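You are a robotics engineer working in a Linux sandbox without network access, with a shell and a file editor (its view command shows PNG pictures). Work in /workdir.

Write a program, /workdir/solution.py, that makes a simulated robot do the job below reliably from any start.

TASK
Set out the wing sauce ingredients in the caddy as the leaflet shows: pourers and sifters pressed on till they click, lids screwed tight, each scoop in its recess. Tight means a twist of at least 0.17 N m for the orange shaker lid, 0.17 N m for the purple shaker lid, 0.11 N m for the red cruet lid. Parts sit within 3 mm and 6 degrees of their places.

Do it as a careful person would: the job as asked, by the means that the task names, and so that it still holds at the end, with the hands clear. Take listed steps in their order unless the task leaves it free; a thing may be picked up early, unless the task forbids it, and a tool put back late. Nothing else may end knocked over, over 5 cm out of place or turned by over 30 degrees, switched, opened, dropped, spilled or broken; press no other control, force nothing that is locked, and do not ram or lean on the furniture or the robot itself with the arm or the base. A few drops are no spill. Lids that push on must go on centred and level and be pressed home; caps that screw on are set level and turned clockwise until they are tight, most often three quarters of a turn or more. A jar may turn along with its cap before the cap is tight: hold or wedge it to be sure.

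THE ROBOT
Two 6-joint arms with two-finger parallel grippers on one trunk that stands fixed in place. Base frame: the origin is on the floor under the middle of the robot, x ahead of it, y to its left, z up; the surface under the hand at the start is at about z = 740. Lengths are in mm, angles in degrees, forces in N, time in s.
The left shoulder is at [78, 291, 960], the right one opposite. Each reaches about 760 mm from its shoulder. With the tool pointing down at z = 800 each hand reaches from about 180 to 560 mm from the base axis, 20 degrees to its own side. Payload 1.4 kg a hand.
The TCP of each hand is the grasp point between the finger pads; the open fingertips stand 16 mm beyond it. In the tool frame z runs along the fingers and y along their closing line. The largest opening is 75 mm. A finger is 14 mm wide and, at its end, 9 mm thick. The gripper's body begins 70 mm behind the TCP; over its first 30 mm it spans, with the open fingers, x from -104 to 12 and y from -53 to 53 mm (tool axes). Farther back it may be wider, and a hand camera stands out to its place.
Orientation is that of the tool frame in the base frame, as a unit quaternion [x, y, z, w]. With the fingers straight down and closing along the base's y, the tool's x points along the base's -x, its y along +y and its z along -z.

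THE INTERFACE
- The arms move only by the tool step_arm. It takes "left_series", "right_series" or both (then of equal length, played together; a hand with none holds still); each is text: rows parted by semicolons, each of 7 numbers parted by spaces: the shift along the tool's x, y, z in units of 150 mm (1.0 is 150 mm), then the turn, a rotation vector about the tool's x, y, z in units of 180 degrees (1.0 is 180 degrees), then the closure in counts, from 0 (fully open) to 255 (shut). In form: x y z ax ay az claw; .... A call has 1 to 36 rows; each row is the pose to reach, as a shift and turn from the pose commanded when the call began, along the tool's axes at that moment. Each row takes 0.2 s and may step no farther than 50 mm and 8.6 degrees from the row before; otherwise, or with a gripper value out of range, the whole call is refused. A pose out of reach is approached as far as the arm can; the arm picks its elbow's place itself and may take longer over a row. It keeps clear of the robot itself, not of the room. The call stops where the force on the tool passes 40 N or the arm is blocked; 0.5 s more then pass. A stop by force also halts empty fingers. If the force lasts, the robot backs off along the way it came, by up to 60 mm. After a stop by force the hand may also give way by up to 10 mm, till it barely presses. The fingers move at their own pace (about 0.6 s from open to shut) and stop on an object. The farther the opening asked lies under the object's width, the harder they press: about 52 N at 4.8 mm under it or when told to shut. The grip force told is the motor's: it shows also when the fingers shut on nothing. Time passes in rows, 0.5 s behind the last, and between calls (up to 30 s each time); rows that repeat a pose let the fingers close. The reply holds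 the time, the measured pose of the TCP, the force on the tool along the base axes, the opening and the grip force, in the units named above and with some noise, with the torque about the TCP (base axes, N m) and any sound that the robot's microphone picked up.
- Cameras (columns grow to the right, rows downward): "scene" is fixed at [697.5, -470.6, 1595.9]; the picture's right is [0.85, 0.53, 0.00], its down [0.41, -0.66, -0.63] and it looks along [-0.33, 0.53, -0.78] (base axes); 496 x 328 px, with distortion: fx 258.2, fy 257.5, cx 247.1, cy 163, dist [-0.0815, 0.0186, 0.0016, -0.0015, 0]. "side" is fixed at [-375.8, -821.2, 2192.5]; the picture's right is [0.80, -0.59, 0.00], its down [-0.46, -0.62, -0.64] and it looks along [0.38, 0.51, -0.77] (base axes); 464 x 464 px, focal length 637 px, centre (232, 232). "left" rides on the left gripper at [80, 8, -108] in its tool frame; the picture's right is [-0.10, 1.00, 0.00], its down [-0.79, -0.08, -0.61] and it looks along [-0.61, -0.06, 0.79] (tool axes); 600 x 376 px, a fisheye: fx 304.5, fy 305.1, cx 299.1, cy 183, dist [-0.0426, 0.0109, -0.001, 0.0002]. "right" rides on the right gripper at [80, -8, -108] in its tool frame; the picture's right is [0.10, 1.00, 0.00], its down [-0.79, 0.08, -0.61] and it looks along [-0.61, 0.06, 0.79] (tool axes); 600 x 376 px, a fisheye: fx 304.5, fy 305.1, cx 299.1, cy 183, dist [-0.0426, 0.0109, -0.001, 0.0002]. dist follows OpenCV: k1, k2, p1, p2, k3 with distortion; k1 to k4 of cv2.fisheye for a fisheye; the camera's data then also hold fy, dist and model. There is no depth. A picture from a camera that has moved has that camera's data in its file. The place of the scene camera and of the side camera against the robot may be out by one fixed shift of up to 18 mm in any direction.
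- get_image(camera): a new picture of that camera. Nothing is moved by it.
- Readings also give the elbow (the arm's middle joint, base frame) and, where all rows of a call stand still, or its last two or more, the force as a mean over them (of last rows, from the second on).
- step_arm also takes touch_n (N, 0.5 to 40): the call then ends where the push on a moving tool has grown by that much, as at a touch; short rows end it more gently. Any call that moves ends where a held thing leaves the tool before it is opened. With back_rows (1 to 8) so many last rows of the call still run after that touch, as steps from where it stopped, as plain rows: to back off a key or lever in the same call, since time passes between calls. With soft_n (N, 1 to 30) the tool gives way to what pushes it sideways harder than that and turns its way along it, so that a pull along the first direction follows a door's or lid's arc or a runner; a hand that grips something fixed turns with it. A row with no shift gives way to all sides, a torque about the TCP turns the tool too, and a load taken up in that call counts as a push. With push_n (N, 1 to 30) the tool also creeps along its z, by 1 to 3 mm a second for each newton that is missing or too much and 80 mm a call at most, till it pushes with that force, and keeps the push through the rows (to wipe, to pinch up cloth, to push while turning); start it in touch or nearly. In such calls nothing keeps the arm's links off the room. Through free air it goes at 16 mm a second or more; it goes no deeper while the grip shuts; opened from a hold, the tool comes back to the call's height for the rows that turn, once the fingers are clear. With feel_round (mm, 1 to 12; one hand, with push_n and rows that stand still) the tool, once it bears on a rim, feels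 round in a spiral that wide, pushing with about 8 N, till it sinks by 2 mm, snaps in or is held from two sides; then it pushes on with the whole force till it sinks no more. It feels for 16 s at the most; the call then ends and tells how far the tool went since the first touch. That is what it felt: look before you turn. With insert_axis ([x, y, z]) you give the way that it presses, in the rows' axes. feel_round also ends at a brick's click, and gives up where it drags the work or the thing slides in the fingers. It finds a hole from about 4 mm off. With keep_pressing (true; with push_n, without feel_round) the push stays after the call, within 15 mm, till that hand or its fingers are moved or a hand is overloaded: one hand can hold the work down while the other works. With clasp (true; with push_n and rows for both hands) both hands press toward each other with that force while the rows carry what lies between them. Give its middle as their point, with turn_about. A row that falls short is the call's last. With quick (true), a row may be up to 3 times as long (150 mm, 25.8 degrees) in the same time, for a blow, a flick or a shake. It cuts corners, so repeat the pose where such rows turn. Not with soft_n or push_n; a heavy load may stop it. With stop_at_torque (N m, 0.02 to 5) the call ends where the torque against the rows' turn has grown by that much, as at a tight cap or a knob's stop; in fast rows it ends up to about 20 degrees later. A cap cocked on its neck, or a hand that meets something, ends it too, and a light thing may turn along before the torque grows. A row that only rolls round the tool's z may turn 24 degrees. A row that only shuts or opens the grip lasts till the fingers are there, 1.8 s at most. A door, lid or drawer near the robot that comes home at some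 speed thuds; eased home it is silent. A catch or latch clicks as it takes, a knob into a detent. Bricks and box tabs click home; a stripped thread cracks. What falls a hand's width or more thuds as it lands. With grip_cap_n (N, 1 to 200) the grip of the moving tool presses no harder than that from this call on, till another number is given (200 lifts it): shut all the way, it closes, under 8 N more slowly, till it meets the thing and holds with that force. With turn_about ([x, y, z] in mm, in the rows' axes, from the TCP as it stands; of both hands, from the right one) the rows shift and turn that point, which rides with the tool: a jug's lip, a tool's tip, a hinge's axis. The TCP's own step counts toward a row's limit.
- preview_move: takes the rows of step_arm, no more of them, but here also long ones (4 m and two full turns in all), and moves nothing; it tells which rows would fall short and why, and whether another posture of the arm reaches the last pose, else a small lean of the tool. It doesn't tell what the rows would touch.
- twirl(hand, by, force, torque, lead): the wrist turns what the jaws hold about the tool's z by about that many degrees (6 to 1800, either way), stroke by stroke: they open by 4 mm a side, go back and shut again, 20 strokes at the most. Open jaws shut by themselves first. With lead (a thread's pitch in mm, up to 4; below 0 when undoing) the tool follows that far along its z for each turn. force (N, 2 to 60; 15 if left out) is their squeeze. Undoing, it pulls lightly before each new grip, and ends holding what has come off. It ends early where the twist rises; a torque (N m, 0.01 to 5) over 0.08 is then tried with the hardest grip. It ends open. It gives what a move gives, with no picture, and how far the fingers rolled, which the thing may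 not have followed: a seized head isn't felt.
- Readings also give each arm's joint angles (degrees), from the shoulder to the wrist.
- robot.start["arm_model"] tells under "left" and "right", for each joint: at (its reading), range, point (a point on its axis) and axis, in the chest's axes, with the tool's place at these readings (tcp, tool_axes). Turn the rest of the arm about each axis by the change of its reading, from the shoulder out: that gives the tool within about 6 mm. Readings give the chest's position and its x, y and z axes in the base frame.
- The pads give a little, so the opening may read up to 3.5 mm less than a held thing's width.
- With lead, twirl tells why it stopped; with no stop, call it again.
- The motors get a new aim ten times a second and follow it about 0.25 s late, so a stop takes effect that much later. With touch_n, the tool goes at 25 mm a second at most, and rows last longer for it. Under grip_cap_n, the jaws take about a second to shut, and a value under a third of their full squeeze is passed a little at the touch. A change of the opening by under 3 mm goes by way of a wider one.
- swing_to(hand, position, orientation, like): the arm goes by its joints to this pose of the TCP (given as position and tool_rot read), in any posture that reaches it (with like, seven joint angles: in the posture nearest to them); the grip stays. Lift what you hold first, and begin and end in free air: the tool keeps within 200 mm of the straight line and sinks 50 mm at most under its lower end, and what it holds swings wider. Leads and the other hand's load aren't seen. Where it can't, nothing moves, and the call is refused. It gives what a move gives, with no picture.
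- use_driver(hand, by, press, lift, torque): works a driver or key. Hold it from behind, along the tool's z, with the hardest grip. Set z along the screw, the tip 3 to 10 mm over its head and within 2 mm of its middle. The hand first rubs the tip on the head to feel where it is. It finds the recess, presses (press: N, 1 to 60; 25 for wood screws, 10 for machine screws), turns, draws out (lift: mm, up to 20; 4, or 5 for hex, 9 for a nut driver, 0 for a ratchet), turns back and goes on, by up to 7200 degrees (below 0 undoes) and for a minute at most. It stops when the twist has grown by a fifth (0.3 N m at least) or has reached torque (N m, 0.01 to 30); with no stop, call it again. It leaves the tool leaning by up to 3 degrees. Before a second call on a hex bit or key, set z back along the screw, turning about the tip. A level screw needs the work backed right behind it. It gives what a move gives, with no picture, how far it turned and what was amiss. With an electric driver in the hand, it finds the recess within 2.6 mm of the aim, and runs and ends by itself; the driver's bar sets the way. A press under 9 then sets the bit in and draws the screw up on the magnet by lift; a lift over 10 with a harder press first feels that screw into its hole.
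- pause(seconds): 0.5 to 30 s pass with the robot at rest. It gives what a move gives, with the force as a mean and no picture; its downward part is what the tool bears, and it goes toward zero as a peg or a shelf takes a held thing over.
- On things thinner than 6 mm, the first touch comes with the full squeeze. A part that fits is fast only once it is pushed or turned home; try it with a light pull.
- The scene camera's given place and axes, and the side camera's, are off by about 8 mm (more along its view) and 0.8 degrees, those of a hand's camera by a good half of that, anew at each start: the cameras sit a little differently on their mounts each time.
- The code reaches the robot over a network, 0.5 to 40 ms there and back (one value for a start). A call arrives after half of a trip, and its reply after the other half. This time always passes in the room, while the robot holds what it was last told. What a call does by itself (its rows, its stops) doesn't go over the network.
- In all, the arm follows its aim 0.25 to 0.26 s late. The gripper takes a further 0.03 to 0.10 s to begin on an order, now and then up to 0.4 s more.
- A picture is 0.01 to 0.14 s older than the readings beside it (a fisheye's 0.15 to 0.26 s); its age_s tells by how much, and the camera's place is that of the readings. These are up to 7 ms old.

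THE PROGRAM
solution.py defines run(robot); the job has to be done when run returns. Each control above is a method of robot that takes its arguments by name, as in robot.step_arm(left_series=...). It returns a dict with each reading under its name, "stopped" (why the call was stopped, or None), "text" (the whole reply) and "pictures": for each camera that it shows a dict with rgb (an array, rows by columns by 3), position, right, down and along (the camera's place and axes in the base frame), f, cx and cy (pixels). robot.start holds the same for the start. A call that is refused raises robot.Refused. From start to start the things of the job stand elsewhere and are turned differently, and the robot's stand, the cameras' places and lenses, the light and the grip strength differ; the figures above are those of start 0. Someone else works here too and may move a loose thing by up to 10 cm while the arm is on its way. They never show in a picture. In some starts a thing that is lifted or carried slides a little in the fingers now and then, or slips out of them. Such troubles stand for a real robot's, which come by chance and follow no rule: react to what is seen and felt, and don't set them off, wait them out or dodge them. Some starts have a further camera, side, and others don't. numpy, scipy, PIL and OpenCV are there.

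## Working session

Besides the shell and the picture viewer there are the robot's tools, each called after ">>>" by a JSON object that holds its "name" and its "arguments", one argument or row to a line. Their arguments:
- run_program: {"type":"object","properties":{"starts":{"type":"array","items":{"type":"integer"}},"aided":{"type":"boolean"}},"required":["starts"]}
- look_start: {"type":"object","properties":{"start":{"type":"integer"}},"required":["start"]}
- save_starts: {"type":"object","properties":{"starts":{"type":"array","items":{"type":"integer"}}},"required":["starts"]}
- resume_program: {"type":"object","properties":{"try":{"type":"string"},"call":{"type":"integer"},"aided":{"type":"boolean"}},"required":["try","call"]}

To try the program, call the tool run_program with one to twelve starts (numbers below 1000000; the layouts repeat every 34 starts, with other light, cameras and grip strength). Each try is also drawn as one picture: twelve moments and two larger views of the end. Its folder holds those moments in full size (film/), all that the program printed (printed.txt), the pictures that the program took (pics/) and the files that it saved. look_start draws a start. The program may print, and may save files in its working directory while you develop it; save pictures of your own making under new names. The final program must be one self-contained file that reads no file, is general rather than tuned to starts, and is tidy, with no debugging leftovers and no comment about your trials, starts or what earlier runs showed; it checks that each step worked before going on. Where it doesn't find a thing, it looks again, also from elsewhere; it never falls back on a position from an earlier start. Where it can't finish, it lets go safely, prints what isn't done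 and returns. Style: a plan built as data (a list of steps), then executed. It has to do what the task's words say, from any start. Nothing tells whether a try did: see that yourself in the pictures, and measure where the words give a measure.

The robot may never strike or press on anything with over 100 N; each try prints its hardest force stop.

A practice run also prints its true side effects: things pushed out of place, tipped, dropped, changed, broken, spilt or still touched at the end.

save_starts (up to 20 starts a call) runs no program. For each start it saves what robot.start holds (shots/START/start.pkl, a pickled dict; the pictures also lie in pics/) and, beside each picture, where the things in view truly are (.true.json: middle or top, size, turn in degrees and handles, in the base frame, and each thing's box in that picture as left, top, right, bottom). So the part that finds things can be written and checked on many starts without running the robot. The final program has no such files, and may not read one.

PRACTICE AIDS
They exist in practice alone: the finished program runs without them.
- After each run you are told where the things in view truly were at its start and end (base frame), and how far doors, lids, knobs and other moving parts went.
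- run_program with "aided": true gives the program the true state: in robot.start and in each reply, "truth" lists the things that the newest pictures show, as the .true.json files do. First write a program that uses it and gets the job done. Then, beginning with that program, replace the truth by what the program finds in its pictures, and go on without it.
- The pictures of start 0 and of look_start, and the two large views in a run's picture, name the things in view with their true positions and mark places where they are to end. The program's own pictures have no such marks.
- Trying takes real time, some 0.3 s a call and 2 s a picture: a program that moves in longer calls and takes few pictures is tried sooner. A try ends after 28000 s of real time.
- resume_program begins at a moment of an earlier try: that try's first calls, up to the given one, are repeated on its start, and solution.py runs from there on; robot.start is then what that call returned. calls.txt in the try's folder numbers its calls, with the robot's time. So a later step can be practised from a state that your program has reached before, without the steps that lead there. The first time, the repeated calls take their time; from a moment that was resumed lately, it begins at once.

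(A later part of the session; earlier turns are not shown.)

>>> {"name": "run_program", "arguments": {
  "starts": [35,36,37,41,43,45,53,60],
  "aided": true
}}

```text
start 35: the program ran to its end; ended at 2500 s after 1303 calls; force stops 0; side effects: none; picture: runs/032_start35/film.png
truly, at the start (base frame, mm): bamboo caddy middle [500.0, 10.0, 757.0], turned -90.0 degrees; soy cruet middle [735.0, 318.0, 801.0], turned -6.0 degrees; vinegar cruet middle [360.0, 335.0, 807.0], turned 131.0 degrees; ginger shaker middle [425.0, 256.0, 788.0], turned -78.0 degrees; garlic shaker middle [474.0, 486.0, 787.0], turned -159.0 degrees; maple cruet middle [555.0, 268.0, 808.0], turned 77.0 degrees; half tablespoon scoop middle [437.0, -223.0, 752.0], turned -90.0 degrees; half teaspoon scoop middle [406.0, -393.0, 752.0], turned 84.0 degrees; teaspoon scoop middle [436.0, -277.0, 752.0], turned -90.0 degrees; tablespoon scoop middle [569.0, -312.0, 754.0], turned -95.0 degrees; blue pourer middle [403.0, -467.0, 754.0], turned -47.0 degrees; beige pourer middle [644.0, -166.0, 754.0], turned 79.0 degrees; yellow sifter middle [710.0, -413.0, 745.0], turned 82.0 degrees; orange shaker lid middle [580.0, -464.0, 750.0], turned 64.0 degrees; white sifter middle [714.0, -284.0, 745.0], turned 174.0 degrees; purple shaker lid middle [339.0, -37.0, 750.0], turned -124.0 degrees
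truly, at the end (base frame, mm): bamboo caddy middle [500.0, 10.0, 757.0], turned -90.0 degrees; soy cruet middle [575.0, 136.0, 811.0], turned -30.0 degrees; vinegar cruet middle [574.0, 74.0, 813.0], turned 97.0 degrees; ginger shaker middle [574.0, 13.0, 794.0], turned 178.0 degrees; garlic shaker middle [496.0, 255.0, 769.0], turned -166.0 degrees; maple cruet middle [575.0, -118.0, 814.0], turned -2.0 degrees; half tablespoon scoop middle [455.0, 75.0, 761.0], turned -90.0 degrees; half teaspoon scoop middle [452.0, 13.0, 761.0], turned -90.0 degrees; teaspoon scoop middle [453.0, -52.0, 761.0], turned -90.0 degrees; tablespoon scoop middle [457.0, -119.0, 763.0], turned -89.0 degrees; blue pourer middle [575.0, 136.0, 876.0], turned 11.0 degrees; beige pourer middle [644.0, -166.0, 754.0], turned 79.0 degrees; yellow sifter middle [574.0, 13.0, 836.0], turned -31.0 degrees; orange shaker lid middle [574.0, 13.0, 835.0], turned 94.0 degrees; white sifter middle [714.0, -284.0, 745.0], turned 174.0 degrees; purple shaker lid middle [339.0, -37.0, 750.0], turned -124.0 degrees
soy 0 1 0 y0 t0|vinegar 0 0 0 y-0 t0|ginger 0 0 0 y-2 t0|maple -1 1 0 y-2 t0|blue 0 1 0 y0 t0|yellow 0 0 0 y0 t0|orange 0 0 -3 y-0 t0|hTB -1 -1 0 y0 t0|hts 0 -2 0 y0 t0|ts -1 -2 0 y0 t0|TB -1 -1 0 y1 t0|
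n sight
garlic shaker: it is nowhere in sight
garlic shaker: it is nowhere in sight
garlic shaker: it is nowhere in sight
garlic shaker: it is nowhere in sight
beige pourer: no hold is free
beige pourer: no hand can bring it there
beige pourer: no hand can bring it there
beige pourer: no hand can bring it there
beige pourer: no hand can bring it there
beige pourer: no hand can bring it there
beige pourer: no hand can bring it there
blue pourer: right hand out of reach, approached as far as the arm can
yellow sifter: stopped in row 11 (right hand): the held thing left the tool; the commanded pose is now the mea
half tablespoon scoop: it does not go in
half tablespoon scoop: it does not go in
LEFT ['garlic', 'beige', 'white', 'purple'] calls 1301 cpu 523

start 36: the program ran to its end; ended at 1744 s after 964 calls; force stops 0; side effects: none; picture: runs/032_start36/film.png
truly, at the start (base frame, mm): bamboo caddy middle [375.0, 22.0, 757.0], turned -89.0 degrees; soy cruet middle [444.0, 421.0, 805.0], turned -91.0 degrees; vinegar cruet middle [431.0, 494.0, 803.0], turned -82.0 degrees; ginger shaker middle [303.0, 298.0, 788.0], turned 83.0 degrees; garlic shaker middle [391.0, 320.0, 791.0], turned -146.0 degrees; maple cruet middle [482.0, 233.0, 808.0], turned 87.0 degrees; half tablespoon scoop middle [337.0, -223.0, 752.0], turned -90.0 degrees; half teaspoon scoop middle [306.0, -354.0, 752.0], turned 130.0 degrees; teaspoon scoop middle [336.0, -277.0, 752.0], turned -90.0 degrees; tablespoon scoop middle [293.0, -450.0, 750.0], turned 92.0 degrees; blue pourer middle [591.0, -457.0, 754.0], turned 59.0 degrees; beige pourer middle [516.0, -209.0, 758.0], turned -165.0 degrees; yellow sifter middle [590.0, -328.0, 745.0], turned -45.0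 degrees; orange shaker lid middle [413.0, -369.0, 754.0], turned 59.0 degrees; white sifter middle [489.0, -345.0, 749.0], turned 86.0 degrees; purple shaker lid middle [540.0, -20.0, 750.0], turned -86.0 degrees
truly, at the end (base frame, mm): bamboo caddy middle [375.0, 22.0, 757.0], turned -89.0 degrees; soy cruet middle [447.0, 149.0, 811.0], turned -134.0 degrees; vinegar cruet middle [448.0, 88.0, 813.0], turned -144.0 degrees; ginger shaker middle [448.0, 26.0, 794.0], turned -1.0 degrees; garlic shaker middle [450.0, -41.0, 797.0], turned 179.0 degrees; maple cruet middle [451.0, -107.0, 814.0], turned 88.0 degrees; half tablespoon scoop middle [330.0, 85.0, 761.0], turned -90.0 degrees; half teaspoon scoop middle [329.0, 24.0, 761.0], turned -89.0 degrees; teaspoon scoop middle [329.0, -42.0, 761.0], turned -89.0 degrees; tablespoon scoop middle [333.0, -108.0, 763.0], turned -89.0 degrees; blue pourer middle [447.0, 149.0, 876.0], turned 141.0 degrees; beige pourer middle [448.0, 88.0, 880.0], turned 153.0 degrees; yellow sifter middle [448.0, 26.0, 836.0], turned 31.0 degrees; orange shaker lid middle [448.0, 26.0, 835.0], turned 89.0 degrees; white sifter middle [450.0, -41.0, 842.0], turned 148.0 degrees; purple shaker lid middle [450.0, -41.0, 841.0], turned -160.0 degrees
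soy 0 0 0 y-0 t0|vinegar -1 0 0 y0 t0|ginger 0 -1 0 y-2 t0|garlic 1 0 0 y-2 t0|maple 1 0 0 y-3 t0|blue 0 0 0 y0 t0|beige -1 0 0 y-0 t0|yellow 0 -1 0 y-0 t0|white 1 0 0 y-0 t0|purple 1 0 -3 y0 t0|orange 0 -1 -3 y0 t0|hTB 1 0 0 y-1 t0|hts 0 0 0 y0 t0|ts 0 -2 0 y0 t0|TB 0 -2 0 y0 t0|
beige pourer: a finger stands on something
beige pourer: a finger stands on something
beige pourer: a finger stands on something
half tablespoon scoop: it does not go in
The caddy is set out.
LEFT [] calls 964 cpu 290

start 37: the program ran to its end; ended at 1947 s after 1060 calls; force stops 0; side effects: none; picture: runs/032_start37/film.png
truly, at the start (base frame, mm): bamboo caddy middle [526.0, 48.0, 757.0], turned 86.0 degrees; soy cruet middle [671.0, 568.0, 801.0], turned 19.0 degrees; vinegar cruet middle [604.0, 406.0, 807.0], turned -65.0 degrees; ginger shaker middle [461.0, 306.0, 788.0], turned 150.0 degrees; garlic shaker middle [535.0, 538.0, 787.0], turned 178.0 degrees; maple cruet middle [543.0, 290.0, 808.0], turned -67.0 degrees; half tablespoon scoop middle [437.0, -173.0, 752.0], turned -90.0 degrees; half teaspoon scoop middle [547.0, -422.0, 748.0], turned -92.0 degrees; teaspoon scoop middle [605.0, -251.0, 752.0], turned 83.0 degrees; tablespoon scoop middle [439.0, -283.0, 754.0], turned -90.0 degrees; blue pourer middle [378.0, -433.0, 754.0], turned -59.0 degrees; beige pourer middle [366.0, -23.0, 754.0], turned 125.0 degrees; yellow sifter middle [315.0, -216.0, 745.0], turned -103.0 degrees; orange shaker lid middle [639.0, -174.0, 754.0], turned -17.0 degrees; white sifter middle [566.0, -330.0, 749.0], turned 179.0 degrees; purple shaker lid middle [720.0, -246.0, 750.0], turned 75.0 degrees
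truly, at the end (base frame, mm): bamboo caddy middle [526.0, 48.0, 757.0], turned 86.0 degrees; soy cruet middle [444.0, -74.0, 811.0], turned -45.0 degrees; vinegar cruet middle [448.0, -11.0, 813.0], turned -164.0 degrees; ginger shaker middle [452.0, 50.0, 794.0], turned 84.0 degrees; garlic shaker middle [457.0, 115.0, 797.0], turned 85.0 degrees; maple cruet middle [462.0, 182.0, 814.0], turned -96.0 degrees; half tablespoon scoop middle [568.0, -19.0, 761.0], turned 86.0 degrees; half teaspoon scoop middle [573.0, 42.0, 761.0], turned 86.0 degrees; teaspoon scoop middle [578.0, 108.0, 761.0], turned 86.0 degrees; tablespoon scoop middle [578.0, 174.0, 763.0], turned 87.0 degrees; blue pourer middle [444.0, -74.0, 876.0], turned -4.0 degrees; beige pourer middle [448.0, -11.0, 880.0], turned 81.0 degrees; yellow sifter middle [452.0, 50.0, 836.0], turned -68.0 degrees; orange shaker lid middle [452.0, 50.0, 835.0], turned -78.0 degrees; white sifter middle [457.0, 115.0, 842.0], turned -66.0 degrees; purple shaker lid middle [457.0, 115.0, 841.0], turned 42.0 degrees
soy -2 -1 0 y0 t0|vinegar 0 -1 0 y0 t0|ginger 0 0 0 y-2 t0|garlic -1 -1 0 y-1 t0|maple 0 -1 0 y-2 t0|blue -2 -1 0 y-0 t0|beige 0 -1 0 y-0 t0|yellow 0 0 0 y0 t0|white -1 -1 0 y0 t0|purple -1 -1 -3 y-0 t0|orange 0 0 -3 y0 t0|hTB 0 -2 0 y0 t0|hts 0 -1 0 y0 t0|ts 0 -2 0 y0 t0|TB 0 -1 0 y1 t0|
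tablespoon scoop: it is not where it was
tablespoon scoop: there is no free way
garlic shaker: stopped in row 8 (left hand): the held thing left the tool; the commanded pose is now the measu
vinegar cruet: there is no free way
The caddy is set out.
LEFT [] calls 1060 cpu 332

start 41: the program ran to its end; ended at 1816 s after 983 calls; force stops 0; side effects: none; picture: runs/032_start41/film.png
truly, at the start (base frame, mm): bamboo caddy middle [400.0, 110.0, 757.0], turned -90.0 degrees; soy cruet middle [430.0, 568.0, 801.0], turned -74.0 degrees; vinegar cruet middle [535.0, 459.0, 807.0], turned 106.0 degrees; ginger shaker middle [525.0, 362.0, 788.0], turned -77.0 degrees; garlic shaker middle [427.0, 342.0, 791.0], turned 20.0 degrees; maple cruet middle [458.0, 427.0, 808.0], turned 167.0 degrees; half tablespoon scoop middle [337.0, -123.0, 752.0], turned -90.0 degrees; half teaspoon scoop middle [499.0, -321.0, 752.0], turned -56.0 degrees; teaspoon scoop middle [601.0, -161.0, 748.0], turned -171.0 degrees; tablespoon scoop middle [339.0, -233.0, 754.0], turned -90.0 degrees; blue pourer middle [278.0, -349.0, 754.0], turned -160.0 degrees; beige pourer middle [618.0, -259.0, 754.0], turned -171.0 degrees; yellow sifter middle [352.0, -347.0, 745.0], turned 166.0 degrees; orange shaker lid middle [460.0, -121.0, 754.0], turned -35.0 degrees; white sifter middle [575.0, 240.0, 745.0], turned 130.0 degrees; purple shaker lid middle [214.0, 91.0, 750.0], turned -55.0 degrees
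truly, at the end (base frame, mm): bamboo caddy middle [400.0, 110.0, 757.0], turned -90.0 degrees; soy cruet middle [474.0, 236.0, 811.0], turned -123.0 degrees; vinegar cruet middle [475.0, 175.0, 813.0], turned 82.0 degrees; ginger shaker middle [473.0, 113.0, 794.0], turned -92.0 degrees; garlic shaker middle [474.0, 48.0, 797.0], turned -1.0 degrees; maple cruet middle [475.0, -19.0, 814.0], turned 88.0 degrees; half tablespoon scoop middle [354.0, 175.0, 761.0], turned -90.0 degrees; half teaspoon scoop middle [354.0, 113.0, 761.0], turned -90.0 degrees; teaspoon scoop middle [355.0, 48.0, 761.0], turned -90.0 degrees; tablespoon scoop middle [357.0, -19.0, 763.0], turned -90.0 degrees; blue pourer middle [474.0, 236.0, 876.0], turned -113.0 degrees; beige pourer middle [475.0, 175.0, 880.0], turned -170.0 degrees; yellow sifter middle [473.0, 113.0, 836.0], turned -44.0 degrees; orange shaker lid middle [473.0, 113.0, 835.0], turned -123.0 degrees; white sifter middle [474.0, 48.0, 842.0], turned 86.0 degrees; purple shaker lid middle [474.0, 48.0, 841.0], turned -119.0 degrees
soy 0 0 0 y0 t0|vinegar -1 1 0 y0 t0|ginger 0 -1 0 y-2 t0|garlic -1 0 0 y-1 t0|maple 0 1 0 y-2 t0|blue 0 0 0 y-0 t0|beige -1 1 0 y-0 t0|yellow 0 -1 0 y0 t0|white -1 0 0 y0 t0|purple -1 0 -3 y-0 t0|orange 0 -1 -3 y0 t0|hTB -1 -2 0 y0 t0|hts 0 0 0 y0 t0|ts -1 0 0 y0 t0|TB 0 -1 0 y0 t0|
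ginger shaker: there is no free way
maple cruet: there is no free way
half teaspoon scoop: the caddy does not show where it should be
half teaspoon scoop: the caddy does not show where it should be
half teaspoon scoop: the caddy does not show where it should be
half teaspoon scoop: it does not go in
half teaspoon scoop: it does not go in
The caddy is set out.
LEFT [] calls 983 cpu 310

start 43: the program ran to its end; ended at 2460 s after 1101 calls; force stops 0; side effects: none; picture: runs/032_start43/film.png
truly, at the start (base frame, mm): bamboo caddy middle [429.0, 219.0, 757.0], turned 6.0 degrees; soy cruet middle [695.0, 511.0, 801.0], turned 111.0 degrees; vinegar cruet middle [501.0, 698.0, 803.0], turned -170.0 degrees; ginger shaker middle [504.0, 445.0, 788.0], turned 170.0 degrees; garlic shaker middle [333.0, 467.0, 791.0], turned 42.0 degrees; maple cruet middle [280.0, 561.0, 808.0], turned 36.0 degrees; half tablespoon scoop middle [337.0, -23.0, 752.0], turned -90.0 degrees; half teaspoon scoop middle [305.0, -244.0, 753.0], turned -40.0 degrees; teaspoon scoop middle [575.0, -264.0, 748.0], turned 103.0 degrees; tablespoon scoop middle [415.0, -135.0, 754.0], turned -91.0 degrees; blue pourer middle [221.0, -47.0, 754.0], turned 113.0 degrees; beige pourer middle [284.0, 40.0, 754.0], turned -115.0 degrees; yellow sifter middle [349.0, 33.0, 745.0], turned -76.0 degrees; orange shaker lid middle [614.0, -98.0, 750.0], turned -76.0 degrees; white sifter middle [473.0, -61.0, 749.0], turned 152.0 degrees; purple shaker lid middle [542.0, 51.0, 750.0], turned 88.0 degrees
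truly, at the end (base frame, mm): bamboo caddy middle [429.0, 219.0, 757.0], turned 6.0 degrees; soy cruet middle [296.0, 281.0, 811.0], turned 37.0 degrees; vinegar cruet middle [359.0, 286.0, 813.0], turned 146.0 degrees; ginger shaker middle [419.0, 293.0, 794.0], turned -175.0 degrees; garlic shaker middle [485.0, 300.0, 797.0], turned 5.0 degrees; maple cruet middle [549.0, 307.0, 814.0], turned 6.0 degrees; half tablespoon scoop middle [356.0, 34.0, 752.0], turned -87.0 degrees; half teaspoon scoop middle [323.0, -206.0, 754.0], turned -61.0 degrees; teaspoon scoop middle [575.0, -264.0, 748.0], turned 103.0 degrees; tablespoon scoop middle [370.0, 170.0, 764.0], turned 6.0 degrees; blue pourer middle [296.0, 281.0, 876.0], turned 114.0 degrees; beige pourer middle [359.0, 286.0, 880.0], turned -29.0 degrees; yellow sifter middle [419.0, 293.0, 836.0], turned 1.0 degrees; orange shaker lid middle [419.0, 293.0, 835.0], turned -125.0 degrees; white sifter middle [485.0, 300.0, 842.0], turned -175.0 degrees; purple shaker lid middle [485.0, 300.0, 841.0], turned 135.0 degrees
soy 0 1 0 y0 t0|vinegar 1 0 0 y0 t0|ginger 1 0 0 y-1 t0|garlic 1 1 0 y-1 t0|maple -1 1 0 y0 t0|blue 0 1 0 y0 t0|beige 1 0 0 y0 t0|yellow 1 0 0 y-0 t0|white 1 1 0 y0 t0|purple 1 1 -3 y0 t0|orange 1 0 -3 y0 t0|hTB 14 -177 -9 y-93 t0|
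 hand can bring it there
half teaspoon scoop: no hand can bring it there
teaspoon scoop: there is no free way
teaspoon scoop: there is no free way
teaspoon scoop: there is no free way
teaspoon scoop: there is no free way
teaspoon scoop: there is no free way
teaspoon scoop: there is no free way
teaspoon scoop: there is no free way
tablespoon scoop: there is no free way
tablespoon scoop: there is no free way
tablespoon scoop: there is no free way
tablespoon scoop: there is no free way
tablespoon scoop: there is no free way
tablespoon scoop: there is no free way
tablespoon scoop: there is no free way
Stopping: there is no free way
Not done: half teaspoon scoop, teaspoon scoop, tablespoon scoop
LEFT ['hts', 'ts', 'TB'] calls 1101 cpu 722

start 45: the program ran to its end; ended at 2463 s after 1301 calls; force stops 0; side effects: none; picture: runs/032_start45/film.png
truly, at the start (base frame, mm): bamboo caddy middle [332.0, 169.0, 757.0], turned -91.0 degrees; soy cruet middle [504.0, 237.0, 801.0], turned -17.0 degrees; vinegar cruet middle [378.0, 427.0, 807.0], turned -167.0 degrees; ginger shaker middle [381.0, 554.0, 788.0], turned -73.0 degrees; garlic shaker middle [330.0, 650.0, 787.0], turned 69.0 degrees; maple cruet middle [637.0, 451.0, 804.0], turned -36.0 degrees; half tablespoon scoop middle [287.0, -73.0, 752.0], turned -90.0 degrees; half teaspoon scoop middle [457.0, -317.0, 748.0], turned 80.0 degrees; teaspoon scoop middle [286.0, -127.0, 752.0], turned -90.0 degrees; tablespoon scoop middle [289.0, -215.0, 754.0], turned 38.0 degrees; blue pourer middle [205.0, -297.0, 754.0], turned -160.0 degrees; beige pourer middle [173.0, -63.0, 754.0], turned -177.0 degrees; yellow sifter middle [402.0, -157.0, 749.0], turned -136.0 degrees; orange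 shaker lid middle [548.0, -170.0, 750.0], turned -61.0 degrees; white sifter middle [428.0, -74.0, 749.0], turned 0.0 degrees; purple shaker lid middle [566.0, -97.0, 750.0], turned -85.0 degrees
truly, at the end (base frame, mm): bamboo caddy middle [332.0, 169.0, 757.0], turned -91.0 degrees; soy cruet middle [408.0, 294.0, 811.0], turned -7.0 degrees; vinegar cruet middle [406.0, 233.0, 813.0], turned 153.0 degrees; ginger shaker middle [405.0, 172.0, 794.0], turned -93.0 degrees; garlic shaker middle [405.0, 105.0, 797.0], turned -1.0 degrees; maple cruet middle [404.0, 40.0, 814.0], turned -93.0 degrees; half tablespoon scoop middle [288.0, 233.0, 761.0], turned -91.0 degrees; half teaspoon scoop middle [285.0, 174.0, 761.0], turned -91.0 degrees; teaspoon scoop middle [285.0, 106.0, 761.0], turned -91.0 degrees; tablespoon scoop middle [287.0, 40.0, 763.0], turned -91.0 degrees; blue pourer middle [408.0, 294.0, 876.0], turned 70.0 degrees; beige pourer middle [173.0, -63.0, 754.0], turned -177.0 degrees; yellow sifter middle [405.0, 172.0, 836.0], turned -157.0 degrees; orange shaker lid middle [405.0, 172.0, 835.0], turned -93.0 degrees; white sifter middle [405.0, 105.0, 842.0], turned -31.0 degrees; purple shaker lid middle [405.0, 105.0, 841.0], turned -166.0 degrees
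soy 0 0 0 y0 t0|vinegar -1 -1 0 y-0 t0|ginger -1 -1 0 y-2 t0|garlic 0 0 0 y0 t0|maple -1 0 0 y-2 t0|blue 0 0 0 y-0 t0|yellow -1 -1 0 y0 t0|white 0 0 0 y-0 t0|red -1 0 -2 y0 t0|purple 0 0 -3 y0 t0|orange -1 -1 -3 y-0 t0|hTB 1 -1 0 y0 t0|hts -1 -1 0 y0 t0|ts 1 -1 0 y0 t0|TB 1 0 0 y0 t0|
 pourer: right hand out of reach, approached as far as the arm can
beige pourer: it is not where it was
beige pourer: it is nowhere in sight
beige pourer: it is nowhere in sight
beige pourer: it is not where it was
beige pourer: a finger stands on something
beige pourer: a finger stands on something
beige pourer: the hand met something
orange shaker lid: the hand met something
half tablespoon scoop: it does not go in
half tablespoon scoop: it does not go in
teaspoon scoop: it does not go in
teaspoon scoop: it does not go in
tablespoon scoop: it does not go in
tablespoon scoop: it does not go in
tablespoon scoop: the caddy does not show where it should be
beige pourer: the hand met something
LEFT ['beige'] calls 1301 cpu 375

start 53: the program ran to its end; ended at 2259 s after 1249 calls; force stops 1, the hardest at 40 N; side effects: none; picture: runs/032_start53/film.png
truly, at the start (base frame, mm): bamboo caddy middle [483.0, 112.0, 757.0], turned -91.0 degrees; soy cruet middle [409.0, 350.0, 805.0], turned 86.0 degrees; vinegar cruet middle [521.0, 590.0, 803.0], turned 3.0 degrees; ginger shaker middle [517.0, 364.0, 788.0], turned 53.0 degrees; garlic shaker middle [489.0, 483.0, 791.0], turned -167.0 degrees; maple cruet middle [598.0, 421.0, 808.0], turned 60.0 degrees; half tablespoon scoop middle [437.0, -123.0, 752.0], turned -90.0 degrees; half teaspoon scoop middle [435.0, -287.0, 752.0], turned -90.0 degrees; teaspoon scoop middle [326.0, -58.0, 748.0], turned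 10.0 degrees; tablespoon scoop middle [439.0, -233.0, 754.0], turned -90.0 degrees; blue pourer middle [495.0, -359.0, 754.0], turned -81.0 degrees; beige pourer middle [718.0, -331.0, 754.0], turned 126.0 degrees; yellow sifter middle [655.0, -353.0, 745.0], turned 37.0 degrees; orange shaker lid middle [700.0, -201.0, 750.0], turned 57.0 degrees; white sifter middle [645.0, 45.0, 745.0], turned 50.0 degrees; purple shaker lid middle [661.0, -38.0, 750.0], turned 142.0 degrees
truly, at the end (base frame, mm): bamboo caddy middle [482.0, 113.0, 757.0], turned -92.0 degrees; soy cruet middle [561.0, 237.0, 811.0], turned 75.0 degrees; vinegar cruet middle [558.0, 174.0, 813.0], turned -44.0 degrees; ginger shaker middle [556.0, 113.0, 794.0], turned -4.0 degrees; garlic shaker middle [554.0, 48.0, 797.0], turned 177.0 degrees; maple cruet middle [553.0, -19.0, 814.0], turned -1.0 degrees; half tablespoon scoop middle [439.0, 177.0, 761.0], turned -91.0 degrees; half teaspoon scoop middle [434.0, 116.0, 761.0], turned -91.0 degrees; teaspoon scoop middle [435.0, 50.0, 761.0], turned -91.0 degrees; tablespoon scoop middle [437.0, -15.0, 763.0], turned -91.0 degrees; blue pourer middle [561.0, 237.0, 876.0], turned 54.0 degrees; beige pourer middle [558.0, 174.0, 880.0], turned 160.0 degrees; yellow sifter middle [556.0, 113.0, 836.0], turned 128.0 degrees; orange shaker lid middle [556.0, 113.0, 835.0], turned -24.0 degrees; white sifter middle [554.0, 48.0, 842.0], turned 15.0 degrees; purple shaker lid middle [554.0, 48.0, 841.0], turned 112.0 degrees
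soy -1 0 0 y0 t0|vinegar 0 0 0 y0 t0|ginger 0 0 0 y-2 t0|garlic -1 0 0 y-1 t0|maple 0 1 0 y1 t0|blue -1 0 0 y0 t0|beige 0 0 0 y-0 t0|yellow 0 0 0 y0 t0|white -1 0 0 y0 t0|purple -1 0 -3 y-0 t0|orange 0 0 -3 y0 t0|hTB 1 -1 0 y1 t0|hts 1 -2 0 y1 t0|ts 1 1 0 y1 t0|TB 0 2 0 y1 t0|
maple cruet: there is no free way
maple cruet: there is no free way
maple cruet: there is no free way
maple cruet: there is no free way
maple cruet: there is no free way
purple shaker lid: a finger stands on something
purple shaker lid: it does not go in
purple shaker lid: it does not go in
orange shaker lid: it does not go in
orange shaker lid: it does not go in
The caddy is set out.
LEFT [] calls 1248 cpu 377

start 60: the program ran to its end; ended at 2235 s after 1118 calls; force stops 0; side effects: none; picture: runs/032_start60/film.png
truly, at the start (base frame, mm): bamboo caddy middle [485.0, 74.0, 757.0], turned -89.0 degrees; soy cruet middle [727.0, 315.0, 801.0], turned 168.0 degrees; vinegar cruet middle [525.0, 443.0, 807.0], turned 166.0 degrees; ginger shaker middle [422.0, 426.0, 788.0], turned 113.0 degrees; garlic shaker middle [393.0, 561.0, 787.0], turned -6.0 degrees; maple cruet middle [658.0, 18.0, 804.0], turned 76.0 degrees; half tablespoon scoop middle [437.0, -173.0, 752.0], turned -90.0 degrees; half teaspoon scoop middle [517.0, -436.0, 741.0], turned -29.0 degrees; teaspoon scoop middle [436.0, -227.0, 752.0], turned -90.0 degrees; tablespoon scoop middle [391.0, -407.0, 750.0], turned 78.0 degrees; blue pourer middle [683.0, -66.0, 754.0], turned 164.0 degrees; beige pourer middle [600.0, -258.0, 758.0], turned -63.0 degrees; yellow sifter middle [325.0, -217.0, 745.0], turned -143.0 degrees; orange shaker lid middle [723.0, -331.0, 750.0], turned 50.0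 degrees; white sifter middle [601.0, -162.0, 749.0], turned -164.0 degrees; purple shaker lid middle [714.0, -232.0, 750.0], turned -8.0 degrees
truly, at the end (base frame, mm): bamboo caddy middle [485.0, 74.0, 757.0], turned -89.0 degrees; soy cruet middle [556.0, 201.0, 811.0], turned 148.0 degrees; vinegar cruet middle [558.0, 140.0, 813.0], turned 125.0 degrees; ginger shaker middle [558.0, 79.0, 794.0], turned 91.0 degrees; garlic shaker middle [560.0, 13.0, 797.0], turned -91.0 degrees; maple cruet middle [561.0, -55.0, 814.0], turned 89.0 degrees; half tablespoon scoop middle [439.0, 138.0, 761.0], turned -89.0 degrees; half teaspoon scoop middle [436.0, 76.0, 761.0], turned -89.0 degrees; teaspoon scoop middle [440.0, 11.0, 761.0], turned -89.0 degrees; tablespoon scoop middle [443.0, -55.0, 763.0], turned -89.0 degrees; blue pourer middle [556.0, 201.0, 876.0], turned -162.0 degrees; beige pourer middle [558.0, 140.0, 880.0], turned 48.0 degrees; yellow sifter middle [558.0, 79.0, 836.0], turned -128.0 degrees; orange shaker lid middle [792.0, -310.0, 750.0], turned 48.0 degrees; white sifter middle [560.0, 13.0, 842.0], turned 157.0 degrees; purple shaker lid middle [560.0, 13.0, 841.0], turned -124.0 degrees
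soy 0 -1 0 y-0 t0|vinegar -1 0 0 y0 t0|ginger -1 -1 0 y0 t0|garlic -1 0 0 y-2 t0|maple 1 0 0 y-2 t0|blue 0 -1 0 y0 t0|beige -1 0 0 y0 t0|yellow -1 -1 0 y-0 t0|white -1 0 0 y-0 t0|purple -1 0 -3 y0 t0|hTB -1 -1 0 y0 t2|hts 0 -3 0 y0 t0|ts -1 -1 0 y0 t0|TB -1 -2 0 y0 t0|
range shaker lid: no hand can bring it there
half teaspoon scoop: it does not go in
half teaspoon scoop: it does not go in
half teaspoon scoop: the caddy does not show where it should be
half teaspoon scoop: the caddy does not show where it should be
teaspoon scoop: it does not go in
teaspoon scoop: it does not go in
orange shaker lid: no hand can bring it there
orange shaker lid: no hand can bring it there
orange shaker lid: no hand can bring it there
orange shaker lid: no hand can bring it there
orange shaker lid: no hand can bring it there
orange shaker lid: no hand can bring it there
orange shaker lid: no hand can bring it there
Stopping: there is no free way
Not done: orange shaker lid
LEFT ['orange'] calls 1116 cpu 562
```

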